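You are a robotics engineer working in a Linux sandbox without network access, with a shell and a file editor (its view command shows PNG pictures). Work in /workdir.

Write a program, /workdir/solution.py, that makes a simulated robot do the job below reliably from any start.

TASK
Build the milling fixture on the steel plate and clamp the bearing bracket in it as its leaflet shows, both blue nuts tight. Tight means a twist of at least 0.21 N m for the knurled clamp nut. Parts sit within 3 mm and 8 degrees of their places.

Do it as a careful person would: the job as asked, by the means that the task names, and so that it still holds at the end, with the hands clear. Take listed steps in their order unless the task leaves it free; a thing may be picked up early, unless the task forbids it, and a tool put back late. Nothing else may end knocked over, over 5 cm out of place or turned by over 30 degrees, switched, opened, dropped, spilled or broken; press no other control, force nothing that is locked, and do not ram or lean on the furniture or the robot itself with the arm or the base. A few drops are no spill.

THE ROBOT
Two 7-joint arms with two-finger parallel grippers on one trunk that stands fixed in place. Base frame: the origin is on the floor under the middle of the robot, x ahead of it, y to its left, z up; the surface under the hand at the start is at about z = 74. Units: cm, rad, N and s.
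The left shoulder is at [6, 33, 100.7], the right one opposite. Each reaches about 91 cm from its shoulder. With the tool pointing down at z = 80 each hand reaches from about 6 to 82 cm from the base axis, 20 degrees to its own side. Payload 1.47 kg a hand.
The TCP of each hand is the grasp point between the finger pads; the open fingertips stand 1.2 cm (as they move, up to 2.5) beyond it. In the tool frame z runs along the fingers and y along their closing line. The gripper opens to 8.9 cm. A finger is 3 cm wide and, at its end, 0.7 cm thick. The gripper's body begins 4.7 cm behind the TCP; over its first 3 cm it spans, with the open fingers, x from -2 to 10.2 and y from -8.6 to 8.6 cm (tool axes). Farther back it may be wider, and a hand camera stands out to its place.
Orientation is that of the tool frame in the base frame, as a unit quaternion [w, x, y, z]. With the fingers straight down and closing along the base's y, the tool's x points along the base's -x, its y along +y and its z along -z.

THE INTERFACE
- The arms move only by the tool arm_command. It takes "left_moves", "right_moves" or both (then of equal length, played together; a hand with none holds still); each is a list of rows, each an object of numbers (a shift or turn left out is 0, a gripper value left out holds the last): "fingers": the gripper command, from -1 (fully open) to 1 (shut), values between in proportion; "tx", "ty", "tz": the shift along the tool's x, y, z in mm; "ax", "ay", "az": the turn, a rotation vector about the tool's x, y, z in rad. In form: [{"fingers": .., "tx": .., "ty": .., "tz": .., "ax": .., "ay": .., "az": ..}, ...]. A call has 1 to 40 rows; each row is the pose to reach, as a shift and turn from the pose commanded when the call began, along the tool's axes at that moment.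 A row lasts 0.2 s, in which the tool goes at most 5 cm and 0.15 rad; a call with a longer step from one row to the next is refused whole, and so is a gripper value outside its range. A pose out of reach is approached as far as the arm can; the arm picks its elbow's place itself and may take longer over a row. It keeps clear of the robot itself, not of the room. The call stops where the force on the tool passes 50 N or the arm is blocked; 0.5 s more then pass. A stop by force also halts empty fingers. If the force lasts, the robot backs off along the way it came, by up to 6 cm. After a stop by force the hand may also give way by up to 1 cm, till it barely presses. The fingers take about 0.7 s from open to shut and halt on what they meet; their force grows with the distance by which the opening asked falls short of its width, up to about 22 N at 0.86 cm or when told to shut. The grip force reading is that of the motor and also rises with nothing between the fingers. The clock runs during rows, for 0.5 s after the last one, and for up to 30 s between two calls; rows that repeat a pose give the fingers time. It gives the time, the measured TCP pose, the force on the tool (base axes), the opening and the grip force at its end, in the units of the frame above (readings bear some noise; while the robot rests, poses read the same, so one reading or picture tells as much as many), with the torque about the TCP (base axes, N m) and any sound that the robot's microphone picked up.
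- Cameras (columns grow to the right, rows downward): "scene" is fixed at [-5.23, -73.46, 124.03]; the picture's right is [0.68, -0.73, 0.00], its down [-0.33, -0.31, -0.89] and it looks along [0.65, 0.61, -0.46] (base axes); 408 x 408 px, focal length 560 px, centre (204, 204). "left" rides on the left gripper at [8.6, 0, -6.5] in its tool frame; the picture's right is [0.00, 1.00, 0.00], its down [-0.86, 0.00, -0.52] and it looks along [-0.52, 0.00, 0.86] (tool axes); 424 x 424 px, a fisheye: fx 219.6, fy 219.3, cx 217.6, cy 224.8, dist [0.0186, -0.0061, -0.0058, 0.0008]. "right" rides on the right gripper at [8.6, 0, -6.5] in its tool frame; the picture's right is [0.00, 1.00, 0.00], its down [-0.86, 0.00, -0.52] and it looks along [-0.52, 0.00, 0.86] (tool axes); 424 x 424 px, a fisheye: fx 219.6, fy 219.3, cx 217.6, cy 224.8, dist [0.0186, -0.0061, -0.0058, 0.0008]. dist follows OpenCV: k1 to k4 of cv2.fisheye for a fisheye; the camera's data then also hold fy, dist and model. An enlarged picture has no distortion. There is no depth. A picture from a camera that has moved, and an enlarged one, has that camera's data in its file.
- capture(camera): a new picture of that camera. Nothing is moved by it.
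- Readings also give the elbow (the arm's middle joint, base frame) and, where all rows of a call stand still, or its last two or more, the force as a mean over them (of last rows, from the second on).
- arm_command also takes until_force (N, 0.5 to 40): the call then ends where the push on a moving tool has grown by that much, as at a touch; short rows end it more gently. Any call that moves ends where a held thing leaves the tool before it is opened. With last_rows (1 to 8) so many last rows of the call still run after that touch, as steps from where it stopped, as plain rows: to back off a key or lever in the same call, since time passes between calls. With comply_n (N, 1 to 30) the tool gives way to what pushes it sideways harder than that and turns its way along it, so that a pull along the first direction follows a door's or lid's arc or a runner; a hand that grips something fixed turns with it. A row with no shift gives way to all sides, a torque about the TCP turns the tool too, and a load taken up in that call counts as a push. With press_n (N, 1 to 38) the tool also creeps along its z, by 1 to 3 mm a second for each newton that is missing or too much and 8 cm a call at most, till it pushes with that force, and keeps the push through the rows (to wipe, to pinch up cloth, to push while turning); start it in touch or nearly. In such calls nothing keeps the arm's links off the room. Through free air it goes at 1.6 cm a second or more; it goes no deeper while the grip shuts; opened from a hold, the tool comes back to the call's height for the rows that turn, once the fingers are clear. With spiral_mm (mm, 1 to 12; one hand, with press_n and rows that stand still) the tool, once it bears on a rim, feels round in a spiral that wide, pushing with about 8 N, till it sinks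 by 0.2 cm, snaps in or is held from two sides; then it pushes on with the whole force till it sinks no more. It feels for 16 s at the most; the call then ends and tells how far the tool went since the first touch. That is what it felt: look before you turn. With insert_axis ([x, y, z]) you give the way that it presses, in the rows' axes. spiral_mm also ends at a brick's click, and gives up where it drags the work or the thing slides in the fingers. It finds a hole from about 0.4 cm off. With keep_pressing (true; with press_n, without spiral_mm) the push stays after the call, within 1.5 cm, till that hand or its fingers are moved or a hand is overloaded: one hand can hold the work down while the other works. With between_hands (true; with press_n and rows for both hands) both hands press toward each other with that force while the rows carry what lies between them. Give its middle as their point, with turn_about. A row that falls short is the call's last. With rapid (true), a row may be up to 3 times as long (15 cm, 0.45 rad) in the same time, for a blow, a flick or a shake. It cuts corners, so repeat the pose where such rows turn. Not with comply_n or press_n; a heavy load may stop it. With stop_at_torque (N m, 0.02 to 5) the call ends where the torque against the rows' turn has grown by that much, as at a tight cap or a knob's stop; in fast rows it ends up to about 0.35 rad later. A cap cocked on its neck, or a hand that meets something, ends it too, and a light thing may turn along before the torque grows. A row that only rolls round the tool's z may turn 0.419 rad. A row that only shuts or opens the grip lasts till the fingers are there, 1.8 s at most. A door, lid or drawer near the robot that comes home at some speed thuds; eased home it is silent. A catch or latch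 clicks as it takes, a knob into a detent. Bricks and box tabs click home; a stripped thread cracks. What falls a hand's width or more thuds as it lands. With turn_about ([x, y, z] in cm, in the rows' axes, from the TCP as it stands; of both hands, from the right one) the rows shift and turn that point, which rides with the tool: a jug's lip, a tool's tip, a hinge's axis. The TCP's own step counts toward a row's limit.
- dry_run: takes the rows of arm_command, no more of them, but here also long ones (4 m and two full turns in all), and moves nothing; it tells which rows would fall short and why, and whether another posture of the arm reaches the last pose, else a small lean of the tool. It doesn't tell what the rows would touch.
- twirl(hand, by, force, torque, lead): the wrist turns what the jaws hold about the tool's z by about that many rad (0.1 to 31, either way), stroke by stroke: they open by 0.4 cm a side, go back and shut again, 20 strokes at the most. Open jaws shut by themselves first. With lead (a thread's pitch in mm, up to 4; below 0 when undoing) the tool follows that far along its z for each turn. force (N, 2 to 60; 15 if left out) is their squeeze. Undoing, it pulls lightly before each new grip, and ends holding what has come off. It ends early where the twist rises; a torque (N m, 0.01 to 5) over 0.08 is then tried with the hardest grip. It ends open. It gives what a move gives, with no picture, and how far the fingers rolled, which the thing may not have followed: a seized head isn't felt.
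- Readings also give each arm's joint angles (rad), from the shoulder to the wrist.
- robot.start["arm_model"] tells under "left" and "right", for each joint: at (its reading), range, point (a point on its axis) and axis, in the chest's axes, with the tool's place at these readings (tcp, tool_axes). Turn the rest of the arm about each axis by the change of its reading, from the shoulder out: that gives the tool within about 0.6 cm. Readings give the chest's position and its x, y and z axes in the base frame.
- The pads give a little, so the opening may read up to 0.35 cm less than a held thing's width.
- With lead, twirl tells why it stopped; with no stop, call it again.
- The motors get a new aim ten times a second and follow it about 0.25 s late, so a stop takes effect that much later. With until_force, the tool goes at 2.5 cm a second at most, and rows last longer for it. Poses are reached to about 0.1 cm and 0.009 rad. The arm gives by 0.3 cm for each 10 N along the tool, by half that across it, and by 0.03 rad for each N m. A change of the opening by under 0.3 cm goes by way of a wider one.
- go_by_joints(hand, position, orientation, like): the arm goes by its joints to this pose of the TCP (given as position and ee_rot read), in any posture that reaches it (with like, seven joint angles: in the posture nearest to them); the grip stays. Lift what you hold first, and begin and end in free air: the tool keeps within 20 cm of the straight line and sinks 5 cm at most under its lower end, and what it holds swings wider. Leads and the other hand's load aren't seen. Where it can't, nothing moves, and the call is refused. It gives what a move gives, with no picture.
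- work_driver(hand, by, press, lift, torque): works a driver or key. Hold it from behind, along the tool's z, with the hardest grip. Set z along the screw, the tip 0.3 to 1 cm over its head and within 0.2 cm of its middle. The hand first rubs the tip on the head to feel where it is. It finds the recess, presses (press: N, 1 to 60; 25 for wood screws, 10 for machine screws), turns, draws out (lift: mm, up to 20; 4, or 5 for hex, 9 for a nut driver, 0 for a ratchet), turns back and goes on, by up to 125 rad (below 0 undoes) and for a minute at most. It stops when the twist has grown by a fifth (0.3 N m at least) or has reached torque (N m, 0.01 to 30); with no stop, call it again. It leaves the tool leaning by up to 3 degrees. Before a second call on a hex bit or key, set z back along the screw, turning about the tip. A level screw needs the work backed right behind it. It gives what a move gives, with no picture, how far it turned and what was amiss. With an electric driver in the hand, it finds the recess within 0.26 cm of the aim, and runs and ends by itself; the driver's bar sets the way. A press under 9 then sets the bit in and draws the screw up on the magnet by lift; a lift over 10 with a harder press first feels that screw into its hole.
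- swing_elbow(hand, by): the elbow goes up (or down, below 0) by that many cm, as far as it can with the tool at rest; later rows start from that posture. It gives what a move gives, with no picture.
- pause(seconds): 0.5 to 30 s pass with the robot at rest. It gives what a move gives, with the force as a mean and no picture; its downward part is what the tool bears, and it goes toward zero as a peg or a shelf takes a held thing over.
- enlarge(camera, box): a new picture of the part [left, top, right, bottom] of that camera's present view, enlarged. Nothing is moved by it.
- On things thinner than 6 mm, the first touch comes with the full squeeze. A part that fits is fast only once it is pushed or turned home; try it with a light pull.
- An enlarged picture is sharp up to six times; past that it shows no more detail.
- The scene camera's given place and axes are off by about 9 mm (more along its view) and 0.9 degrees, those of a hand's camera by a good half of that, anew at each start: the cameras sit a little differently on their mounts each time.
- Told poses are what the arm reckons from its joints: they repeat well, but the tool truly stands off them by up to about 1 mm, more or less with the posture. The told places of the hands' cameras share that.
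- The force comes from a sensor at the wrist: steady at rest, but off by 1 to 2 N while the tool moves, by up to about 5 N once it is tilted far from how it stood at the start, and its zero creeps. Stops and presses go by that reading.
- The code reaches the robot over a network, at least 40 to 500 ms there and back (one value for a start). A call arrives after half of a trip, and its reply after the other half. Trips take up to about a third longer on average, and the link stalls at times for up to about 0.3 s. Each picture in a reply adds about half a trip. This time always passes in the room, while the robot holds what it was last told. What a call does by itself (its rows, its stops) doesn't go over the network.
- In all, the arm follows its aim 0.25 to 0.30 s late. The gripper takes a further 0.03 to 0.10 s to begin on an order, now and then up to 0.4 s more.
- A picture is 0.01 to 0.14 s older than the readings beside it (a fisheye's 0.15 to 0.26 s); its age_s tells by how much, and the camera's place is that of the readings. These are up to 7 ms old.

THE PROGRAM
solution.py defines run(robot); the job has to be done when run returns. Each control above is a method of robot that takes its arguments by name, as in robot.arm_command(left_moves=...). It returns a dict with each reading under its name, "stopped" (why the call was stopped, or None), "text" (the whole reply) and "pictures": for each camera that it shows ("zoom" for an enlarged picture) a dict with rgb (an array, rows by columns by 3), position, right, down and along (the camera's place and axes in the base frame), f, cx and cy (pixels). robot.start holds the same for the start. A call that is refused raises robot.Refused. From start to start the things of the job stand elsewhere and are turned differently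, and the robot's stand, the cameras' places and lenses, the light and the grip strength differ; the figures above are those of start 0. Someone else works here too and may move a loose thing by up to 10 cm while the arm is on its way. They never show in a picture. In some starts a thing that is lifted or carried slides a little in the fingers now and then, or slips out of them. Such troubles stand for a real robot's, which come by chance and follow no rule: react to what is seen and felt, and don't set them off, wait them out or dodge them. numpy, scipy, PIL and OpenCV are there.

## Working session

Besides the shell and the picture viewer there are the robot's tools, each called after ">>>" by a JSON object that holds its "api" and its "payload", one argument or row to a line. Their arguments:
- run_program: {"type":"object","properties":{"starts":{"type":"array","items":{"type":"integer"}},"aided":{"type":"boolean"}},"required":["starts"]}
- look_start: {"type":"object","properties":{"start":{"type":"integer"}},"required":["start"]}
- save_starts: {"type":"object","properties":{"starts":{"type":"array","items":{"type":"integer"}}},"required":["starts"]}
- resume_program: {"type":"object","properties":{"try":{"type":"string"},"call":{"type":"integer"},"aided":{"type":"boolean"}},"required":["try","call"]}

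Start 0 reads:
clock: 0.0
left_position: [43.42, 15.77, 107.18]
left_ee_rot: [0.0, 0.001, 1.0, 0.0]
left_force: [0.0, 0.0, 0.0]
left_ft_torque: [0.0, 0.0, 0.0]
left_gripper_width: 8.88
left_grasp_force: 0.1
left_joint angles: [0.696, -0.236, -0.234, 1.981, -0.054, 1.389, -2.663]
left_elbow: [5.39, 35.09, 130.41]
right_position: [39.97, -23.38, 103.57]
right_ee_rot: [0.001, 0.0, 1.0, 0.0]
right_force: [0.0, 0.0, 0.0]
right_ft_torque: [0.0, 0.0, 0.0]
right_gripper_width: 8.88
right_grasp_force: 0.0
right_joint angles: [1.333, -0.684, -0.794, 2.234, -0.473, 1.442, -2.41]
right_elbow: [6.0, -49.1, 125.72]
chest position: [-0.01, -0.01, 100.68]
chest axes: [[1.0, 0.0, 0.0], [0.0, 1.0, 0.0], [0.0, 0.0, 1.0]]
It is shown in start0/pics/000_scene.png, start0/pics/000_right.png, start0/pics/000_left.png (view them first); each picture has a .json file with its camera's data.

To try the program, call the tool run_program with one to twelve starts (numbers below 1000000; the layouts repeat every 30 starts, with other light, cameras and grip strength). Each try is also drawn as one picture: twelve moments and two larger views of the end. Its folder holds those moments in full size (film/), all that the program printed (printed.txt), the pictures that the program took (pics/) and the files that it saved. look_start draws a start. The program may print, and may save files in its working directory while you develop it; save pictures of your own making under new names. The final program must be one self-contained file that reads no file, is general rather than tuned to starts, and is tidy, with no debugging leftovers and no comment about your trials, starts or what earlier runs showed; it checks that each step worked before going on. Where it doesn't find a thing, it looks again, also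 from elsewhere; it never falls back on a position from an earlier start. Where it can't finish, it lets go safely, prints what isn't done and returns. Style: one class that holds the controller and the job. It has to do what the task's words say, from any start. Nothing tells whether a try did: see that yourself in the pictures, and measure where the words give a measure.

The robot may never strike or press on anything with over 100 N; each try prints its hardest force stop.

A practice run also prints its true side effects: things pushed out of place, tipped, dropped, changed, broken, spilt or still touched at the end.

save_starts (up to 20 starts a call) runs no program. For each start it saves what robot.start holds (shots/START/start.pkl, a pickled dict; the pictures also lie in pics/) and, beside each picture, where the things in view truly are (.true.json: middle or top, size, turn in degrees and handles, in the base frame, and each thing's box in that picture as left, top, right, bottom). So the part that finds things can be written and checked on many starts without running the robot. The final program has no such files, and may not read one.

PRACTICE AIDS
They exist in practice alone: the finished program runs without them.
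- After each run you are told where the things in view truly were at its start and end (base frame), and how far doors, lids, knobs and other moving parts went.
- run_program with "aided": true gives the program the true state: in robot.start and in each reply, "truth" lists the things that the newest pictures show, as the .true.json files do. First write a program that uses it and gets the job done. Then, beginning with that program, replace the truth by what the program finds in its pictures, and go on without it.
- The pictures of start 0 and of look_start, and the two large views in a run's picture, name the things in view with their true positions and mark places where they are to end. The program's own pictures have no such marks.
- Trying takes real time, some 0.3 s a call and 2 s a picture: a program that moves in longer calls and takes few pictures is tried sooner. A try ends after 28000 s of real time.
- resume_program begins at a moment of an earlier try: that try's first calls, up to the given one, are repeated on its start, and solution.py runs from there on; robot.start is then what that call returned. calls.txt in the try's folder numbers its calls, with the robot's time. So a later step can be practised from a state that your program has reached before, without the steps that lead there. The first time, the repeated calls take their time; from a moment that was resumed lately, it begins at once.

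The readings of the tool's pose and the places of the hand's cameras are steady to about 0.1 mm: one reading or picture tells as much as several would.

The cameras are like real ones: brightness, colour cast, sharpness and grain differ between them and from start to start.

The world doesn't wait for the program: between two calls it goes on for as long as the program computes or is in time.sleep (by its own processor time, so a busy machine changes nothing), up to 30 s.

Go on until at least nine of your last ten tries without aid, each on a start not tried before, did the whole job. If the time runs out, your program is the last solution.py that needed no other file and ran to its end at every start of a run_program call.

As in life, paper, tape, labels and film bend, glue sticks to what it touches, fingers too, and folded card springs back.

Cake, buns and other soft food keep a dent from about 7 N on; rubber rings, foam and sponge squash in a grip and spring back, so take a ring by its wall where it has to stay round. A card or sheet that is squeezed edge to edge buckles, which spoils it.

```bash
cd /workdir; ls -laR . | head -50; cat start0/pics/*.json; nproc; free -g; python3 -V; pip list 2>/dev/null
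```

```text
.:
total 16
drwxr-xr-x  4 agent agent 4096 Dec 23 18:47 .
drwxr-xr-x 22 root  root  4096 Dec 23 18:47 ..
drwxr-xr-x  2 agent agent 4096 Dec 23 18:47 pics
drwxr-xr-x  3 agent agent 4096 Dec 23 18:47 start0

./pics:
total 8
drwxr-xr-x 2 agent agent 4096 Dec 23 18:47 .
drwxr-xr-x 4 agent agent 4096 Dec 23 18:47 ..

./start0:
total 12
drwxr-xr-x 3 agent agent 4096 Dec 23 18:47 .
drwxr-xr-x 4 agent agent 4096 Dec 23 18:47 ..
drwxr-xr-x 2 agent agent 4096 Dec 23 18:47 pics

./start0/pics:
total 852
drwxr-xr-x 2 agent agent   4096 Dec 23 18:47 .
drwxr-xr-x 3 agent agent   4096 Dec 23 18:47 ..
-rw-r--r-- 1 agent agent    272 Jan  1  1970 000_left.json
-rw-r--r-- 1 agent agent 297821 Jan  1  1970 000_left.png
-rw-r--r-- 1 agent agent    269 Jan  1  1970 000_right.json
-rw-r--r-- 1 agent agent 267573 Jan  1  1970 000_right.png
-rw-r--r-- 1 agent agent    196 Jan  1  1970 000_scene.json
-rw-r--r-- 1 agent agent 280882 Jan  1  1970 000_scene.png
{"position": [34.83, 15.78, 113.67], "right": [0.0019, 1.0, -0.0009], "down": [0.8556, -0.0012, 0.5175], "along": [0.5175, -0.0018, -0.8556], "f": 219.6, "cx": 217.6, "cy": 224.8, "fy": 219.3, "dist": [0.0186, -0.0061, -0.0058, 0.0008], "model": "fisheye", "age_s": 0.233}{"position": [31.29, -23.33, 110.0], "right": [-0.0015, 1.0, 0.0003], "down": [0.8549, 0.0011, 0.5188], "along": [0.5188, 0.001, -0.8549], "f": 219.6, "cx": 217.6, "cy": 224.8, "fy": 219.3, "dist": [0.0186, -0.0061, -0.0058, 0.0008], "model": "fisheye", "age_s": 0.203}{"position": [-5.23, -73.46, 124.03], "right": [0.683, -0.7304, 0.0], "down": [-0.3344, -0.3127, -0.8891], "along": [0.6494, 0.6072, -0.4578], "f": 560.5, "cx": 204.0, "cy": 204.0, "age_s": 0.017}2
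               total        used        free      shared  buff/cache   available
Mem:               3           0           3           0           0           3
Swap:              0           0           0
Python 3.13.15
```

View /workdir/start0/pics/000_scene.png

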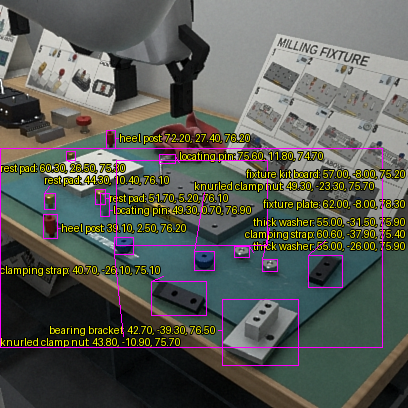

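View /workdir/start0/pics/000_right.png

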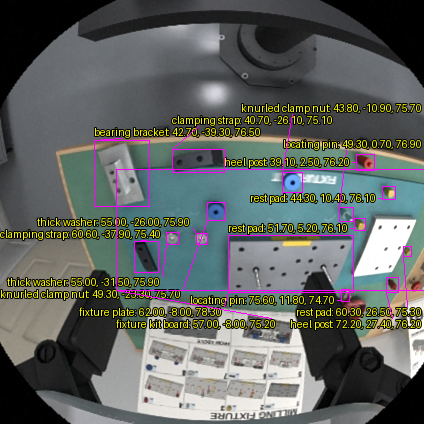

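View /workdir/start0/pics/000_left.png

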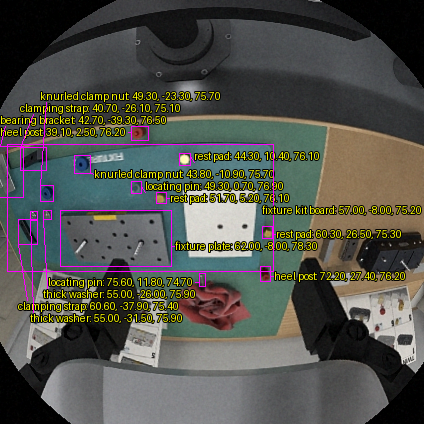

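>>> {"api": "save_starts", "payload": {
  "starts": [0,1,2,3,4,5,6,7,8,9,10,11,12,13,14,15,16,17,18,19]
}}

```text
shots/0: start.pkl, pics/000_scene.true.json, pics/000_right.true.json, pics/000_left.true.json
shots/1: start.pkl, pics/000_scene.true.json, pics/000_right.true.json, pics/000_left.true.json
shots/2: start.pkl, pics/000_scene.true.json, pics/000_right.true.json, pics/000_left.true.json
shots/3: start.pkl, pics/000_scene.true.json, pics/000_right.true.json, pics/000_left.true.json
shots/4: start.pkl, pics/000_scene.true.json, pics/000_right.true.json, pics/000_left.true.json
shots/5: start.pkl, pics/000_scene.true.json, pics/000_right.true.json, pics/000_left.true.json
shots/6: start.pkl, pics/000_scene.true.json, pics/000_right.true.json, pics/000_left.true.json
shots/7: start.pkl, pics/000_scene.true.json, pics/000_right.true.json, pics/000_left.true.json
shots/8: start.pkl, pics/000_scene.true.json, pics/000_right.true.json, pics/000_left.true.json
shots/9: start.pkl, pics/000_scene.true.json, pics/000_right.true.json, pics/000_left.true.json
shots/10: start.pkl, pics/000_scene.true.json, pics/000_right.true.json, pics/000_left.true.json
shots/11: start.pkl, pics/000_scene.true.json, pics/000_right.true.json, pics/000_left.true.json
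shots/12: start.pkl, pics/000_scene.true.json, pics/000_right.true.json, pics/000_left.true.json
shots/13: start.pkl, pics/000_scene.true.json, pics/000_right.true.json, pics/000_left.true.json
shots/14: start.pkl, pics/000_scene.true.json, pics/000_right.true.json, pics/000_left.true.json
shots/15: start.pkl, pics/000_scene.true.json, pics/000_right.true.json, pics/000_left.true.json
shots/16: start.pkl, pics/000_scene.true.json, pics/000_right.true.json, pics/000_left.true.json
shots/17: start.pkl, pics/000_scene.true.json, pics/000_right.true.json, pics/000_left.true.json
shots/18: start.pkl, pics/000_scene.true.json, pics/000_right.true.json, pics/000_left.true.json
shots/19: start.pkl, pics/000_scene.true.json, pics/000_right.true.json, pics/000_left.true.json
```

>>> {"api": "save_starts", "payload": {
  "starts": [20,21,22,23,24,25,26,27,28,29]
}}

```text
shots/20: start.pkl, pics/000_scene.true.json, pics/000_right.true.json, pics/000_left.true.json
shots/21: start.pkl, pics/000_scene.true.json, pics/000_right.true.json, pics/000_left.true.json
shots/22: start.pkl, pics/000_scene.true.json, pics/000_right.true.json, pics/000_left.true.json
shots/23: start.pkl, pics/000_scene.true.json, pics/000_right.true.json, pics/000_left.true.json
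shots/24: start.pkl, pics/000_scene.true.json, pics/000_right.true.json, pics/000_left.true.json
shots/25: start.pkl, pics/000_scene.true.json, pics/000_right.true.json, pics/000_left.true.json
shots/26: start.pkl, pics/000_scene.true.json, pics/000_right.true.json, pics/000_left.true.json
shots/27: start.pkl, pics/000_scene.true.json, pics/000_right.true.json, pics/000_left.true.json
shots/28: start.pkl, pics/000_scene.true.json, pics/000_right.true.json, pics/000_left.true.json
shots/29: start.pkl, pics/000_scene.true.json, pics/000_right.true.json, pics/000_left.true.json
```

```bash
cd /workdir; ls shots/0 shots/0/pics; cat shots/0/pics/000_right.true.json; echo; python3 -c "
import pickle
d=pickle.load(open('shots/0/start.pkl','rb'))
for k,v in d.items():
    if k=='pictures':
        for c,p in v.items(): print(c,{kk:(vv.shape if kk=='rgb' else vv) for kk,vv in p.items()})
    else: print(k,':',v)
"
python3 -c "
import cv2,scipy,numpy,PIL; print(cv2.__version__,scipy.__version__,numpy.__version__,PIL.__version__)
"; python3 -c "import matplotlib; print(matplotlib.__version__)"; python3 -c "import numba"; python3 -c "import torch"; which gcc g++
```

```text
shots/0:
pics
start.pkl

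shots/0/pics:
000_left.json
000_left.png
000_left.true.json
000_right.json
000_right.png
000_right.true.json
000_scene.json
000_scene.png
000_scene.true.json
{"time_s": 0.0, "things": [{"name": "rest pad", "centre": [51.7, 5.2, 76.1], "size": [1.8, 1.8, 2.6], "yaw": -72.0, "tilt": 0, "foot_top_z": [74.8, 77.4], "box": [354, 218, 365, 230]}, {"name": "rest pad", "centre": [44.3, 10.4, 76.1], "size": [1.8, 1.8, 2.6], "yaw": -47.0, "tilt": 0, "foot_top_z": [74.8, 77.4], "box": [382, 186, 395, 199]}, {"name": "rest pad", "centre": [60.3, 26.5, 75.3], "size": [1.8, 1.8, 2.6], "yaw": 18.0, "tilt": 0, "foot_top_z": [74.0, 76.6], "box": [403, 246, 411, 256]}, {"name": "locating pin", "centre": [75.6, 11.8, 74.7], "size": [1.5, 1.5, 4.3], "yaw": -90.0, "tilt": 90, "foot_top_z": [73.9, 75.6], "box": [341, 289, 349, 301]}, {"name": "locating pin", "centre": [49.3, 0.7, 76.9], "size": [1.5, 1.5, 4.3], "yaw": -32.0, "tilt": 0, "foot_top_z": [74.8, 79.1], "box": [339, 207, 353, 221]}, {"name": "heel post", "centre": [72.2, 27.4, 76.2], "size": [2.0, 2.0, 4.3], "yaw": -82.0, "tilt": 0, "foot_top_z": [74.0, 78.3], "box": [386, 277, 398, 292]}, {"name": "heel post", "centre": [39.1, 2.5, 76.2], "size": [2.0, 2.0, 4.3], "yaw": -123.0, "tilt": 0, "foot_top_z": [74.0, 78.3], "box": [356, 154, 374, 170]}, {"name": "bearing bracket", "centre": [42.7, -39.3, 76.5], "size": [10.4, 5.6, 3.4], "yaw": -170.0, "tilt": 0, "foot_top_z": [74.8, 78.2], "box": [94, 140, 149, 206]}, {"name": "clamping strap", "centre": [40.7, -26.1, 75.1], "size": [7.9, 2.4, 1.2], "yaw": -81.0, "tilt": 26, "foot_top_z": [74.0, 76.1], "box": [172, 149, 224, 172]}, {"name": "thick washer", "centre": [55.0, -26.0, 75.9], "size": [2.1, 2.1, 0.6], "yaw": -90.0, "tilt": 0, "foot_top_z": [75.6, 76.2], "box": [196, 233, 207, 244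]}, {"name": "clamping strap", "centre": [60.6, -37.9, 75.4], "size": [7.9, 2.4, 1.2], "yaw": -170.0, "tilt": 0, "foot_top_z": [74.8, 76.0], "box": [134, 241, 158, 272]}, {"name": "thick washer", "centre": [55.0, -31.5, 75.9], "size": [2.1, 2.1, 0.6], "yaw": -90.0, "tilt": 0, "foot_top_z": [75.6, 76.2], "box": [166, 232, 178, 244]}, {"name": "knurled clamp nut", "centre": [49.3, -23.3, 75.7], "size": [2.8, 2.8, 1.8], "yaw": 111.0, "tilt": 0, "foot_top_z": [74.8, 76.6], "box": [207, 202, 225, 220]}, {"name": "knurled clamp nut", "centre": [43.8, -10.9, 75.7], "size": [2.8, 2.8, 1.8], "yaw": 163.0, "tilt": 0, "foot_top_z": [74.8, 76.6], "box": [282, 172, 302, 192]}, {"name": "fixture plate", "centre": [62.0, -8.0, 78.3], "size": [25.6, 13.6, 7.1], "yaw": -90.0, "tilt": 0, "foot_top_z": [74.8, 81.9], "box": [228, 235, 353, 292]}, {"name": "fixture kit board", "centre": [57.0, -8.0, 75.2], "size": [67.6, 29.6, 2.4], "yaw": -90.0, "tilt": 0, "foot_top_z": [74.0, 76.4], "box": [116, 169, 427, 290]}]}
stopped : None
text : clock: 0.0
left_position: [43.42, 15.77, 107.18]
left_ee_rot: [0.0, 0.001, 1.0, 0.0]
left_force: [0.0, 0.0, 0.0]
left_ft_torque: [0.0, 0.0, 0.0]
left_gripper_width: 8.88
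left_grasp_force: 0.1
left_joint angles: [0.696, -0.236, -0.234, 1.981, -0.054, 1.389, -2.663]
left_elbow: [5.39, 35.09, 130.41]
right_position: [39.97, -23.38, 103.57]
right_ee_rot: [0.001, 0.0, 1.0, 0.0]
right_force: [0.0, 0.0, 0.0]
right_ft_torque: [0.0, 0.0, 0.0]
right_gripper_width: 8.88
right_grasp_force: 0.0
right_joint angles: [1.333, -0.684, -0.794, 2.234, -0.473, 1.442, -2.41]
right_elbow: [6.0, -49.1, 125.72]
chest position: [-0.01, -0.01, 100.68]
chest axes: [[1.0, 0.0, 0.0], [0.0, 1.0, 0.0], [0.0, 0.0, 1.0]]
clock : 0.0
left_position : [43.42, 15.77, 107.18]
left_ee_rot : [0.0, 0.001, 1.0, 0.0]
left_force : [0.0, 0.0, 0.0]
left_ft_torque : [0.0, 0.0, 0.0]
left_gripper_width : 8.88
left_grasp_force : 0.1
left_joint angles : [0.696, -0.236, -0.234, 1.981, -0.054, 1.389, -2.663]
left_elbow : [5.39, 35.09, 130.41]
right_position : [39.97, -23.38, 103.57]
right_ee_rot : [0.001, 0.0, 1.0, 0.0]
right_force : [0.0, 0.0, 0.0]
right_ft_torque : [0.0, 0.0, 0.0]
right_gripper_width : 8.88
right_grasp_force : 0.0
right_joint angles : [1.333, -0.684, -0.794, 2.234, -0.473, 1.442, -2.41]
right_elbow : [6.0, -49.1, 125.72]
chest position : [-0.01, -0.01, 100.68]
chest axes : [[1.0, 0.0, 0.0], [0.0, 1.0, 0.0], [0.0, 0.0, 1.0]]
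scene {'position': array([ -5.23, -73.46, 124.03]), 'right': array([ 0.683 , -0.7304,  0.    ]), 'down': array([-0.3344, -0.3127, -0.8891]), 'along': array([ 0.6494,  0.6072, -0.4578]), 'f': 560.5, 'cx': 204.0, 'cy': 204.0, 'age_s': 0.017, 'rgb': (408, 408, 3)}
right {'position': array([ 31.29, -23.33, 110.  ]), 'right': array([-1.5e-03,  1.0e+00,  3.0e-04]), 'down': array([0.8549, 0.0011, 0.5188]), 'along': array([ 0.5188,  0.001 , -0.8549]), 'f': 219.6, 'cx': 217.6, 'cy': 224.8, 'fy': 219.3, 'dist': array([ 0.0186, -0.0061, -0.0058,  0.0008]), 'model': 'fisheye', 'age_s': 0.203, 'rgb': (424, 424, 3)}
left {'position': array([ 34.83,  15.78, 113.67]), 'right': array([ 1.9e-03,  1.0e+00, -9.0e-04]), 'down': array([ 0.8556, -0.0012,  0.5175]), 'along': array([ 0.5175, -0.0018, -0.8556]), 'f': 219.6, 'cx': 217.6, 'cy': 224.8, 'fy': 219.3, 'dist': array([ 0.0186, -0.0061, -0.0058,  0.0008]), 'model': 'fisheye', 'age_s': 0.233, 'rgb': (424, 424, 3)}
arm_model : {'left': {'at': [0.69726, -0.2351, -0.233, 1.98043, -0.05445, 1.38946, -2.66407], 'range': [[-3.05433, 3.05433], [-2.02458, 2.05949], [-3.05433, 3.05433], [-0.05236, 3.15905], [-3.05433, 3.05433], [-1.65806, 3.10669], [-3.05433, 3.05433]], 'point': [[6.0, 33.0, 0.0], [6.0, 33.0, 0.0], [0.77, 37.38, 28.49], [5.35, 35.12, 29.68], [36.67, 19.29, 31.15], [36.67, 19.29, 31.15], [43.41, 15.78, 21.46]], 'axis': [[0.0, 0.0, -1.0], [0.6421, 0.7667, 0.0], [0.1786, -0.1496, -0.9725], [0.4525, 0.8901, -0.0538], [-0.8725, 0.4544, 0.1795], [0.4618, 0.887, -0.0003], [-0.0006, 0.0006, 1.0]], 'slides': [False, False, False, False, False, False, False], 'tcp': [43.42, 15.77, 6.48], 'tool_axes': [[-1.0, 0.0026, -0.0006], [0.0026, 1.0, -0.0006], [0.0006, -0.0006, -1.0]]}, 'right': {'at': [1.33413, -0.68382, -0.79412, 2.23332, -0.47246, 1.44077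, -2.411], 'range': [[-3.05433, 3.05433], [-2.02458, 2.05949], [-3.05433, 3.05433], [-0.05236, 3.15905], [-3.05433, 3.05433], [-1.65806, 3.10669], [-3.05433, 3.05433]], 'point': [[6.0, -33.0, 0.0], [6.0, -33.0, 0.0], [1.66, -50.99, 22.71], [5.97, -49.1, 25.04], [34.26, -28.45, 27.51], [34.26, -28.45, 27.51], [39.94, -23.37, 17.83]], 'axis': [[0.0, 0.0, 1.0], [-0.9721, 0.2345, 0.0], [-0.1482, -0.6141, 0.7752], [-0.5517, 0.7019, 0.4506], [0.7383, 0.6623, -0.1277], [-0.6679, 0.7443, -0.0009], [0.0021, 0.0006, -1.0]], 'slides': [False, False, False, False, False, False, False], 'tcp': [39.97, -23.36, 2.85], 'tool_axes': [[-1.0, -0.0007, -0.0021], [-0.0007, 1.0, 0.0006], [0.0021, 0.0006, -1.0]]}}
4.12.0 1.16.1 2.3.5 12.3.0Traceback (most recent call last):
  File "<string>", line 1, in <module>
    import matplotlib; print(matplotlib.__version__)
    ^^^^^^^^^^^^^^^^^
ModuleNotFoundError: No module named 'matplotlib'
Traceback (most recent call last):
  File "<string>", line 1, in <module>
    import numba
ModuleNotFoundError: No module named 'numba'
Traceback (most recent call last):
  File "<string>", line 1, in <module>
    import torch
ModuleNotFoundError: No module named 'torch'
which: no gcc in (/usr/local/sbin:/usr/local/bin:/usr/sbin:/usr/bin:/sbin:/bin)
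which: no g++ in (/usr/local/sbin:/usr/local/bin:/usr/sbin:/usr/bin:/sbin:/bin)
```

```bash
cd /workdir; mkdir -p dev; cat > dev/mont.py <<'E'
import sys,cv2,numpy as np
def mont(files,out,cols=3,scale=1.0):
    ims=[cv2.imread(f) if isinstance(f,str) else f for f in files]
    ims=[cv2.resize(i,None,fx=scale,fy=scale,interpolation=cv2.INTER_CUBIC if scale>1 else cv2.INTER_AREA) for i in ims]
    h=max(i.shape[0] for i in ims); w=max(i.shape[1] for i in ims)
    rows=(len(ims)+cols-1)//cols
    M=np.zeros((rows*h,cols*w,3),np.uint8)
    for k,i in enumerate(ims):
        M[k//cols*h:k//cols*h+i.shape[0],k%cols*w:k%cols*w+i.shape[1]]=i
        if isinstance(files[k],str):
            cv2.putText(M,'/'.join(files[k].split('/')[-3:])[-40:],(k%cols*w+3,k//cols*h+12),0,0.4,(0,255,255),1)
    cv2.imwrite(out,M)
if __name__=='__main__':
    mont(sys.argv[4:],sys.argv[1],int(sys.argv[2]),float(sys.argv[3]))
E
python3 dev/mont.py dev/m.png 4 1 $(for i in 0 1 2 3 4 5 6 7 8 9 10 11; do echo shots/$i/pics/000_scene.png; done)
```

```text
(no output)
```

View /workdir/dev/m.png

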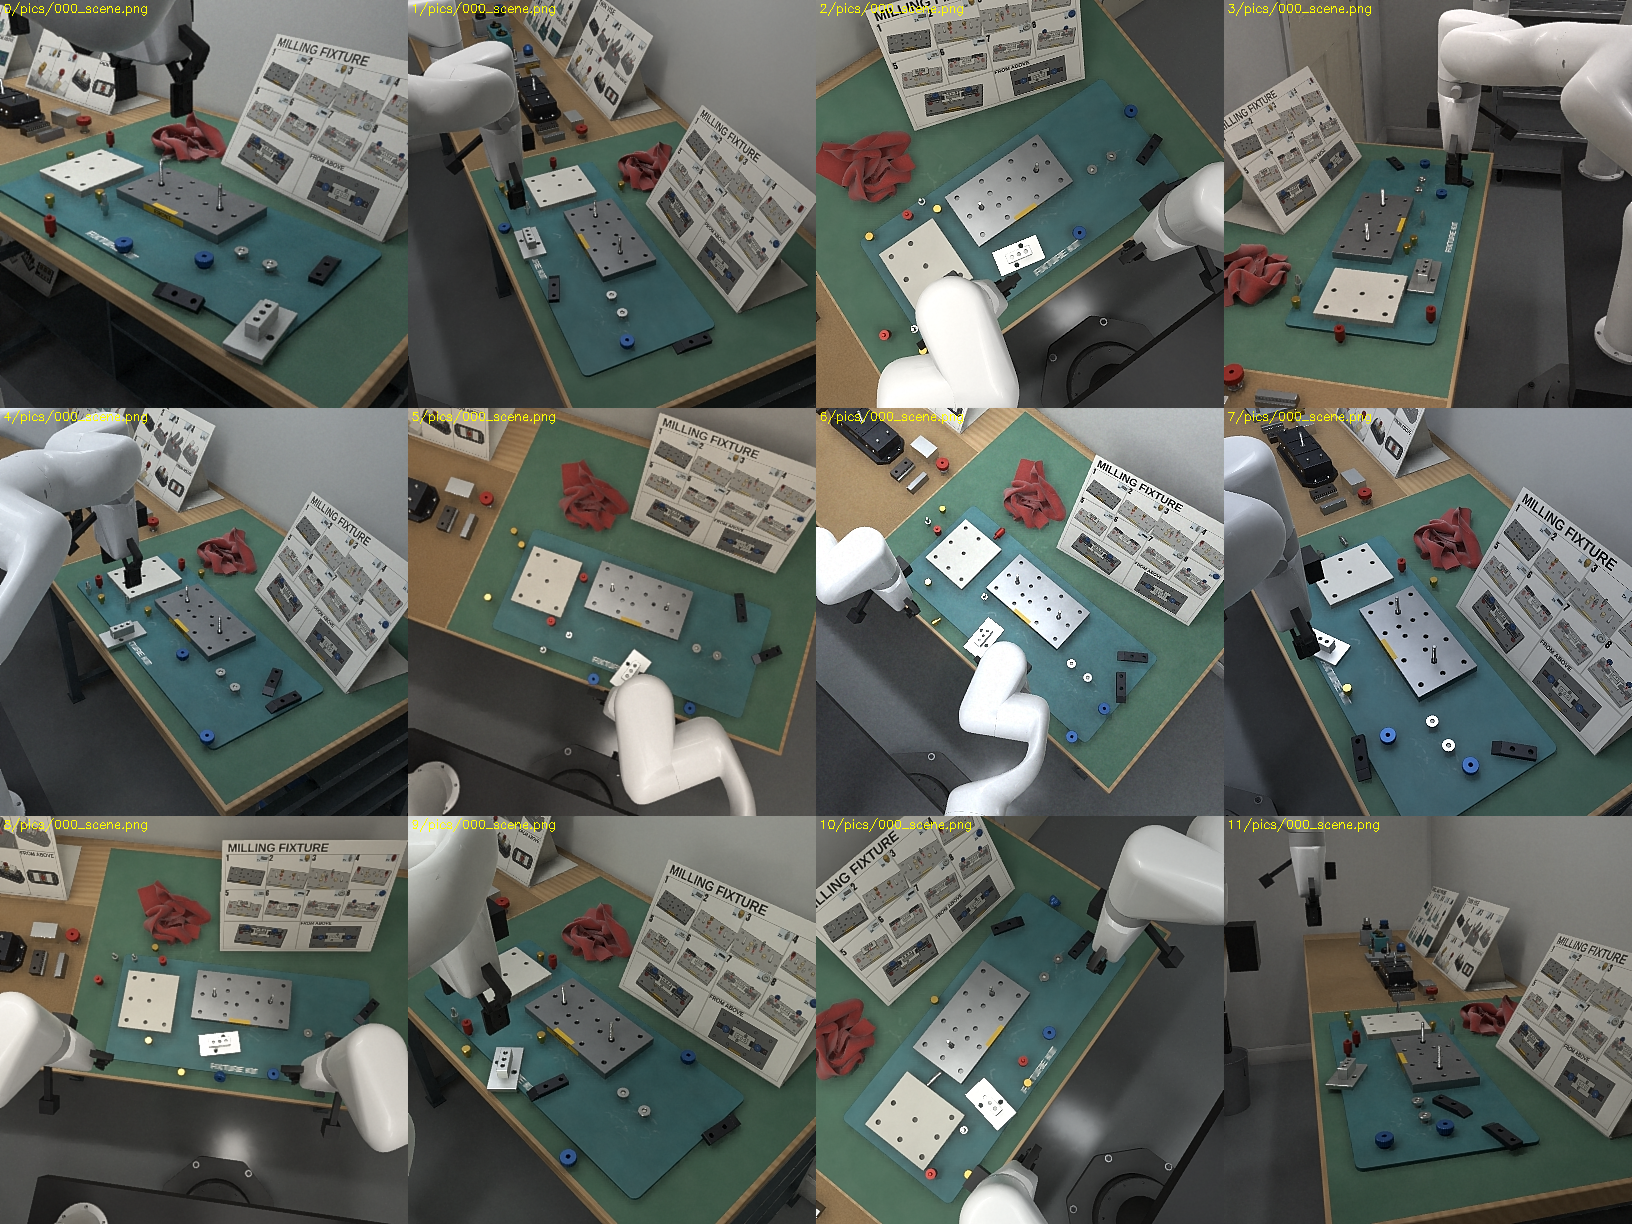

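```bash
cd /workdir; cat > dev/truth.py <<'E'
import json,pickle,numpy as np
def things(s):
    out=[]
    for c in ('scene','right','left'):
        for t in json.load(open(f'/workdir/shots/{s}/pics/000_{c}.true.json'))['things']:
            if not any(o['name']==t['name'] and o['centre']==t['centre'] for o in out): out.append(t)
    return sorted(out,key=lambda t:t['name'])
if __name__=='__main__':
  for s in range(30):
    T=things(s); d=pickle.load(open(f'/workdir/shots/{s}/start.pkl','rb'))
    p=[t for t in T if t['name']=='fixture plate'][0]
    print(s,len(T),'plate',p['centre'],p['yaw'],'L',d['left_position'],'R',d['right_position'],d['chest position'])
    print('    ',' | '.join(f"{t['name'].split()[-1]} {t['centre'][0]:.0f},{t['centre'][1]:.0f},{t['centre'][2]}"+(f" T{t['tilt']}" if t['tilt'] else '') for t in T if 'fixture' not in t['name']))
E
python3 dev/truth.py
```

```text
0 16 plate [62.0, -8.0, 78.3] -90.0 L [43.42, 15.77, 107.18] R [39.97, -23.38, 103.57] [-0.01, -0.01, 100.68]
     bracket 43,-39,76.5 | strap 41,-26,75.1 T26 | strap 61,-38,75.4 | post 72,27,76.2 | post 39,2,76.2 | nut 49,-23,75.7 | nut 44,-11,75.7 | pin 76,12,74.7 T90 | pin 49,1,76.9 | pad 52,5,76.1 | pad 44,10,76.1 | pad 60,26,75.3 | washer 55,-26,75.9 | washer 55,-32,75.9
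1 16 plate [67.0, -8.0, 78.3] -90.0 L [41.26, 20.81, 101.94] R [43.52, -15.78, 103.45] [-0.0, 0.0, 100.71]
     bracket 49,-2,76.5 | strap 50,-18,75.4 | strap 70,-44,74.6 | post 50,14,77.0 | post 66,28,76.2 | nut 45,7,74.9 | nut 58,-39,75.7 | pin 55,30,74.7 T90 | pin 52,10,76.9 | pad 49,18,76.1 | pad 79,10,75.3 | pad 49,22,76.1 | washer 60,-26,75.9 | washer 60,-32,75.9
2 16 plate [62.0, -3.0, 78.3] -90.0 L [43.39, 16.1, 106.6] R [36.7, -13.68, 108.85] [-0.0, 0.02, 100.7]
     bracket 49,4,76.5 | strap 41,-34,75.1 T15 | strap 51,-35,75.4 | post 51,36,76.2 | post 70,18,77.0 | nut 61,-37,75.7 | nut 45,-10,75.7 | pin 71,14,76.9 | pin 49,31,76.9 | pad 44,32,75.3 | pad 71,28,76.1 | pad 67,12,76.1 | washer 55,-21,75.9 | washer 55,-26,75.9
3 16 plate [62.0, 7.0, 78.3] -90.0 L [41.02, 21.39, 102.27] R [38.31, -8.13, 108.72] [0.01, 0.01, 100.7]
     bracket 47,23,76.5 | strap 65,-25,75.4 | strap 45,-19,75.4 | post 60,43,76.2 | post 44,36,77.0 | nut 56,-25,75.7 | nut 49,-10,75.7 | pin 73,30,76.1 | pin 51,3,76.9 | pad 53,15,76.1 | pad 52,12,76.1 | pad 71,36,76.1 | washer 55,-11,75.9 | washer 55,-16,75.9
4 16 plate [67.0, -8.0, 78.3] -90.0 L [44.29, 13.36, 100.75] R [42.67, -17.89, 105.61] [-0.0, -0.01, 100.69]
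     bracket 48,-2,76.5 | strap 66,-40,75.4 | strap 68,-34,75.4 | post 52,20,77.0 | post 75,15,77.0 | nut 56,-16,75.7 | nut 48,-40,75.7 | pin 48,19,76.9 | pin 54,7,76.9 | pad 57,2,76.1 | pad 78,10,75.3 | pad 49,13,76.1 | washer 60,-26,75.9 | washer 60,-32,75.9
5 16 plate [67.0, 2.0, 78.3] -90.0 L [29.16, 65.63, 102.36] R [38.88, -4.96, 105.68] [0.01, 0.0, 100.69]
     bracket 49,-2,76.5 | strap 65,-34,75.1 T8 | strap 74,-24,75.4 | post 67,18,77.0 | post 54,21,77.0 | nut 44,6,74.9 | nut 45,-19,74.9 | pin 46,21,76.1 | pin 52,16,76.9 | pad 71,37,75.3 | pad 54,39,75.3 | pad 74,40,75.3 | washer 60,-16,75.9 | washer 60,-22,75.9
6 16 plate [72.0, 7.0, 78.3] -90.0 L [44.85, 25.74, 99.25] R [45.75, -7.03, 100.73] [-0.01, 0.02, 100.71]
     bracket 55,11,76.5 | strap 69,-24,75.4 | strap 77,-22,75.4 | post 80,28,75.8 T90 | post 68,42,76.2 | nut 51,-23,75.0 T6 | nut 62,-25,75.7 | pin 63,18,76.9 | pin 69,46,76.1 | pad 50,23,74.9 T90 | pad 74,46,75.3 | pad 56,32,76.1 | washer 65,-11,75.9 | washer 65,-16,75.9
7 16 plate [67.0, -8.0, 78.3] -90.0 L [36.7, 13.68, 109.85] R [44.0, -14.32, 102.56] [-0.02, -0.0, 100.71]
     bracket 50,1,76.5 | strap 46,-25,75.1 T13 | strap 70,-38,75.4 | post 75,12,77.0 | post 57,27,76.2 | nut 52,-24,75.7 | nut 61,-37,75.7 | pin 60,27,74.9 T106 | pin 67,29,74.8 T90 | pad 79,4,75.3 | pad 53,30,75.3 | pad 50,-12,76.1 | washer 60,-26,75.9 | washer 60,-32,75.9
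8 16 plate [67.0, 2.0, 78.3] -90.0 L [42.19, 32.75, 102.56] R [44.26, -13.43, 100.67] [-0.01, -0.0, 100.7]
     bracket 54,6,76.5 | strap 68,-31,75.4 | strap 48,-20,75.4 | post 68,41,76.2 | post 75,24,77.0 | nut 46,5,75.3 T60 | nut 48,-8,75.7 | pin 75,38,76.1 | pin 75,32,76.9 | pad 53,25,76.1 | pad 46,15,75.3 | pad 79,28,75.3 | washer 60,-16,75.9 | washer 60,-22,75.9
9 16 plate [67.0, -13.0, 78.3] -90.0 L [38.97, 3.85, 105.85] R [38.33, -25.99, 109.92] [0.02, 0.0, 100.69]
     bracket 48,-11,76.5 | strap 68,-48,75.0 T16 | strap 51,-20,75.4 | post 74,7,77.0 | post 48,2,77.0 | nut 76,-34,75.7 | nut 44,-34,74.9 | pin 48,7,76.9 | pin 57,24,74.7 T90 | pad 44,-2,75.3 | pad 57,-10,76.1 | pad 74,11,76.1 | washer 60,-31,75.9 | washer 60,-36,75.9
10 16 plate [72.0, -13.0, 78.3] -90.0 L [45.39, 8.96, 99.26] R [54.69, -34.52, 101.08] [0.0, -0.03, 100.69]
     bracket 58,-1,76.5 | strap 63,-43,75.4 | strap 80,-37,75.4 | post 59,18,77.0 | post 57,-12,77.0 | nut 56,-21,75.7 | nut 74,-48,75.3 T60 | pin 71,2,75.6 T90 | pin 59,7,76.9 | pad 82,-12,76.1 | pad 54,-9,76.1 | pad 52,13,76.1 | washer 65,-31,75.9 | washer 65,-36,75.9
11 16 plate [67.0, -8.0, 78.3] -90.0 L [44.99, 10.88, 104.85] R [33.27, -62.34, 102.33] [0.01, -0.0, 100.71]
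     bracket 49,-11,76.5 | strap 66,-28,75.4 | strap 71,-40,75.4 | post 52,6,77.0 | post 50,0,77.0 | nut 62,-36,75.7 | nut 52,-37,75.7 | pin 66,26,76.9 | pin 77,8,76.9 | pad 52,18,76.1 | pad 72,11,76.1 | pad 52,25,76.1 | washer 60,-26,75.9 | washer 60,-32,75.9
12 16 plate [62.0, -3.0, 78.3] -90.0 L [36.55, 14.05, 107.99] R [41.31, -20.83, 103.91] [-0.01, -0.0, 100.71]
     bracket 48,-10,76.5 | strap 69,-35,75.4 | strap 46,-36,75.4 | post 43,1,77.0 | post 69,32,76.2 | nut 45,-19,75.7 | nut 43,-26,75.7 | pin 47,15,75.5 T90 | pin 63,30,76.9 | pad 40,-4,75.3 | pad 43,18,76.1 | pad 58,33,75.3 | washer 55,-21,75.9 | washer 55,-26,75.9
13 16 plate [67.0, -3.0, 78.3] -90.0 L [40.86, 21.7, 107.09] R [38.07, -9.06, 108.37] [0.0, -0.01, 100.7]
     bracket 50,17,76.5 | strap 65,-22,75.4 | strap 68,-34,75.4 | post 73,17,77.0 | post 57,32,75.2 T97 | nut 52,-9,75.7 | nut 56,-4,75.7 | pin 73,20,76.9 | pin 80,21,74.7 T90 | pad 50,32,75.3 | pad 50,4,76.1 | pad 63,33,75.3 | washer 60,-21,75.9 | washer 60,-26,75.9
14 16 plate [62.0, -3.0, 78.3] -90.0 L [43.62, 15.58, 105.37] R [43.68, -15.3, 99.47] [-0.01, 0.02, 100.71]
     bracket 44,-22,76.5 | strap 66,-21,75.4 | strap 54,-36,75.4 | post 42,9,76.2 | post 52,-2,77.0 | nut 65,-28,75.7 | nut 68,-36,75.7 | pin 49,18,76.9 | pin 71,8,76.9 | pad 48,35,74.9 T90 | pad 67,33,75.3 | pad 43,-1,76.1 | washer 55,-21,75.9 | washer 55,-26,75.9
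15 16 plate [62.0, 2.0, 78.3] -90.0 L [39.96, 23.26, 106.78] R [43.65, -15.22, 103.7] [-0.02, -0.0, 100.71]
     bracket 44,11,76.5 | strap 70,-31,75.4 | strap 42,-13,75.4 T13 | post 48,38,76.2 | post 66,37,76.2 | nut 44,-29,75.7 | nut 51,-28,75.7 | pin 69,28,76.9 | pin 75,19,74.7 T90 | pad 49,22,76.1 | pad 60,38,75.3 | pad 40,1,74.9 T90 | washer 55,-16,75.9 | washer 55,-22,75.9
16 16 plate [62.0, -8.0, 78.3] -90.0 L [36.24, 14.89, 108.66] R [42.73, -17.81, 106.44] [0.02, 0.01, 100.72]
     bracket 46,-9,76.5 | strap 57,-40,75.4 | strap 60,-30,75.4 | post 54,29,76.2 | post 39,1,76.2 | nut 49,2,75.7 | nut 43,-25,75.7 | pin 60,25,76.9 | pin 47,16,76.9 | pad 52,8,76.1 | pad 47,27,75.3 | pad 66,28,75.3 | washer 55,-26,75.9 | washer 55,-32,75.9
17 16 plate [62.0, -3.0, 78.3] -90.0 L [48.0, 23.88, 100.41] R [53.69, -22.65, 99.61] [0.02, -0.01, 100.71]
     bracket 43,7,76.5 | strap 44,-26,75.4 | strap 45,-36,75.4 | post 59,30,77.0 | post 50,32,75.1 T96 | nut 45,-18,75.7 | nut 50,-10,75.7 | pin 52,35,76.1 | pin 39,-2,76.1 | pad 74,8,75.3 | pad 71,13,76.1 | pad 65,32,75.3 | washer 55,-21,75.9 | washer 55,-26,75.9
18 16 plate [62.0, 2.0, 78.3] -90.0 L [47.25, 25.05, 101.34] R [48.15, -9.98, 103.48] [-0.01, -0.02, 100.67]
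     bracket 43,31,76.5 | strap 39,-2,74.6 | strap 66,-32,75.3 T16 | post 66,41,76.2 | post 51,6,77.0 | nut 48,-12,75.7 | nut 43,-22,75.7 | pin 58,39,76.1 | pin 39,9,76.1 | pad 38,17,75.3 T180 | pad 66,37,75.3 | pad 72,14,76.1 | washer 55,-16,75.9 | washer 55,-22,75.9
19 16 plate [62.0, -8.0, 78.3] -90.0 L [44.61, 12.5, 105.11] R [57.44, -32.52, 100.12] [0.02, 0.01, 100.71]
     bracket 47,-10,76.5 | strap 67,-32,75.4 | strap 49,-24,75.4 | post 56,24,77.0 | post 73,-0,76.2 | nut 40,-37,74.9 | nut 37,-14,74.9 | leaflet 88,-21,87.3 | pin 47,26,76.9 | pin 56,28,76.1 | pad 48,2,76.1 | pad 69,12,76.1 | pad 46,18,76.1 | washer 55,-26,75.9 | washer 55,-32,75.9
20 16 plate [62.0, -3.0, 78.3] -90.0 L [43.95, 14.47, 103.6] R [40.41, -22.56, 106.64] [0.02, 0.01, 100.71]
     bracket 47,-9,76.5 | strap 61,-36,75.4 | strap 69,-32,75.4 | post 48,22,77.0 | post 75,5,76.2 | nut 41,-27,75.0 T4 | nut 62,-19,75.7 | pin 45,21,76.9 | pin 74,21,76.1 | pad 62,13,76.1 | pad 59,36,75.3 | pad 47,26,76.1 | washer 55,-21,75.9 | washer 55,-26,75.9Traceback (most recent call last):
  File "/workdir/dev/truth.py", line 11, in <module>
    p=[t for t in T if t['name']=='fixture plate'][0]
      ~~~~~~~~~~~~~~~~~~~~~~~~~~~~~~~~~~~~~~~~~~~~^^^
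IndexError: list index out of range
```

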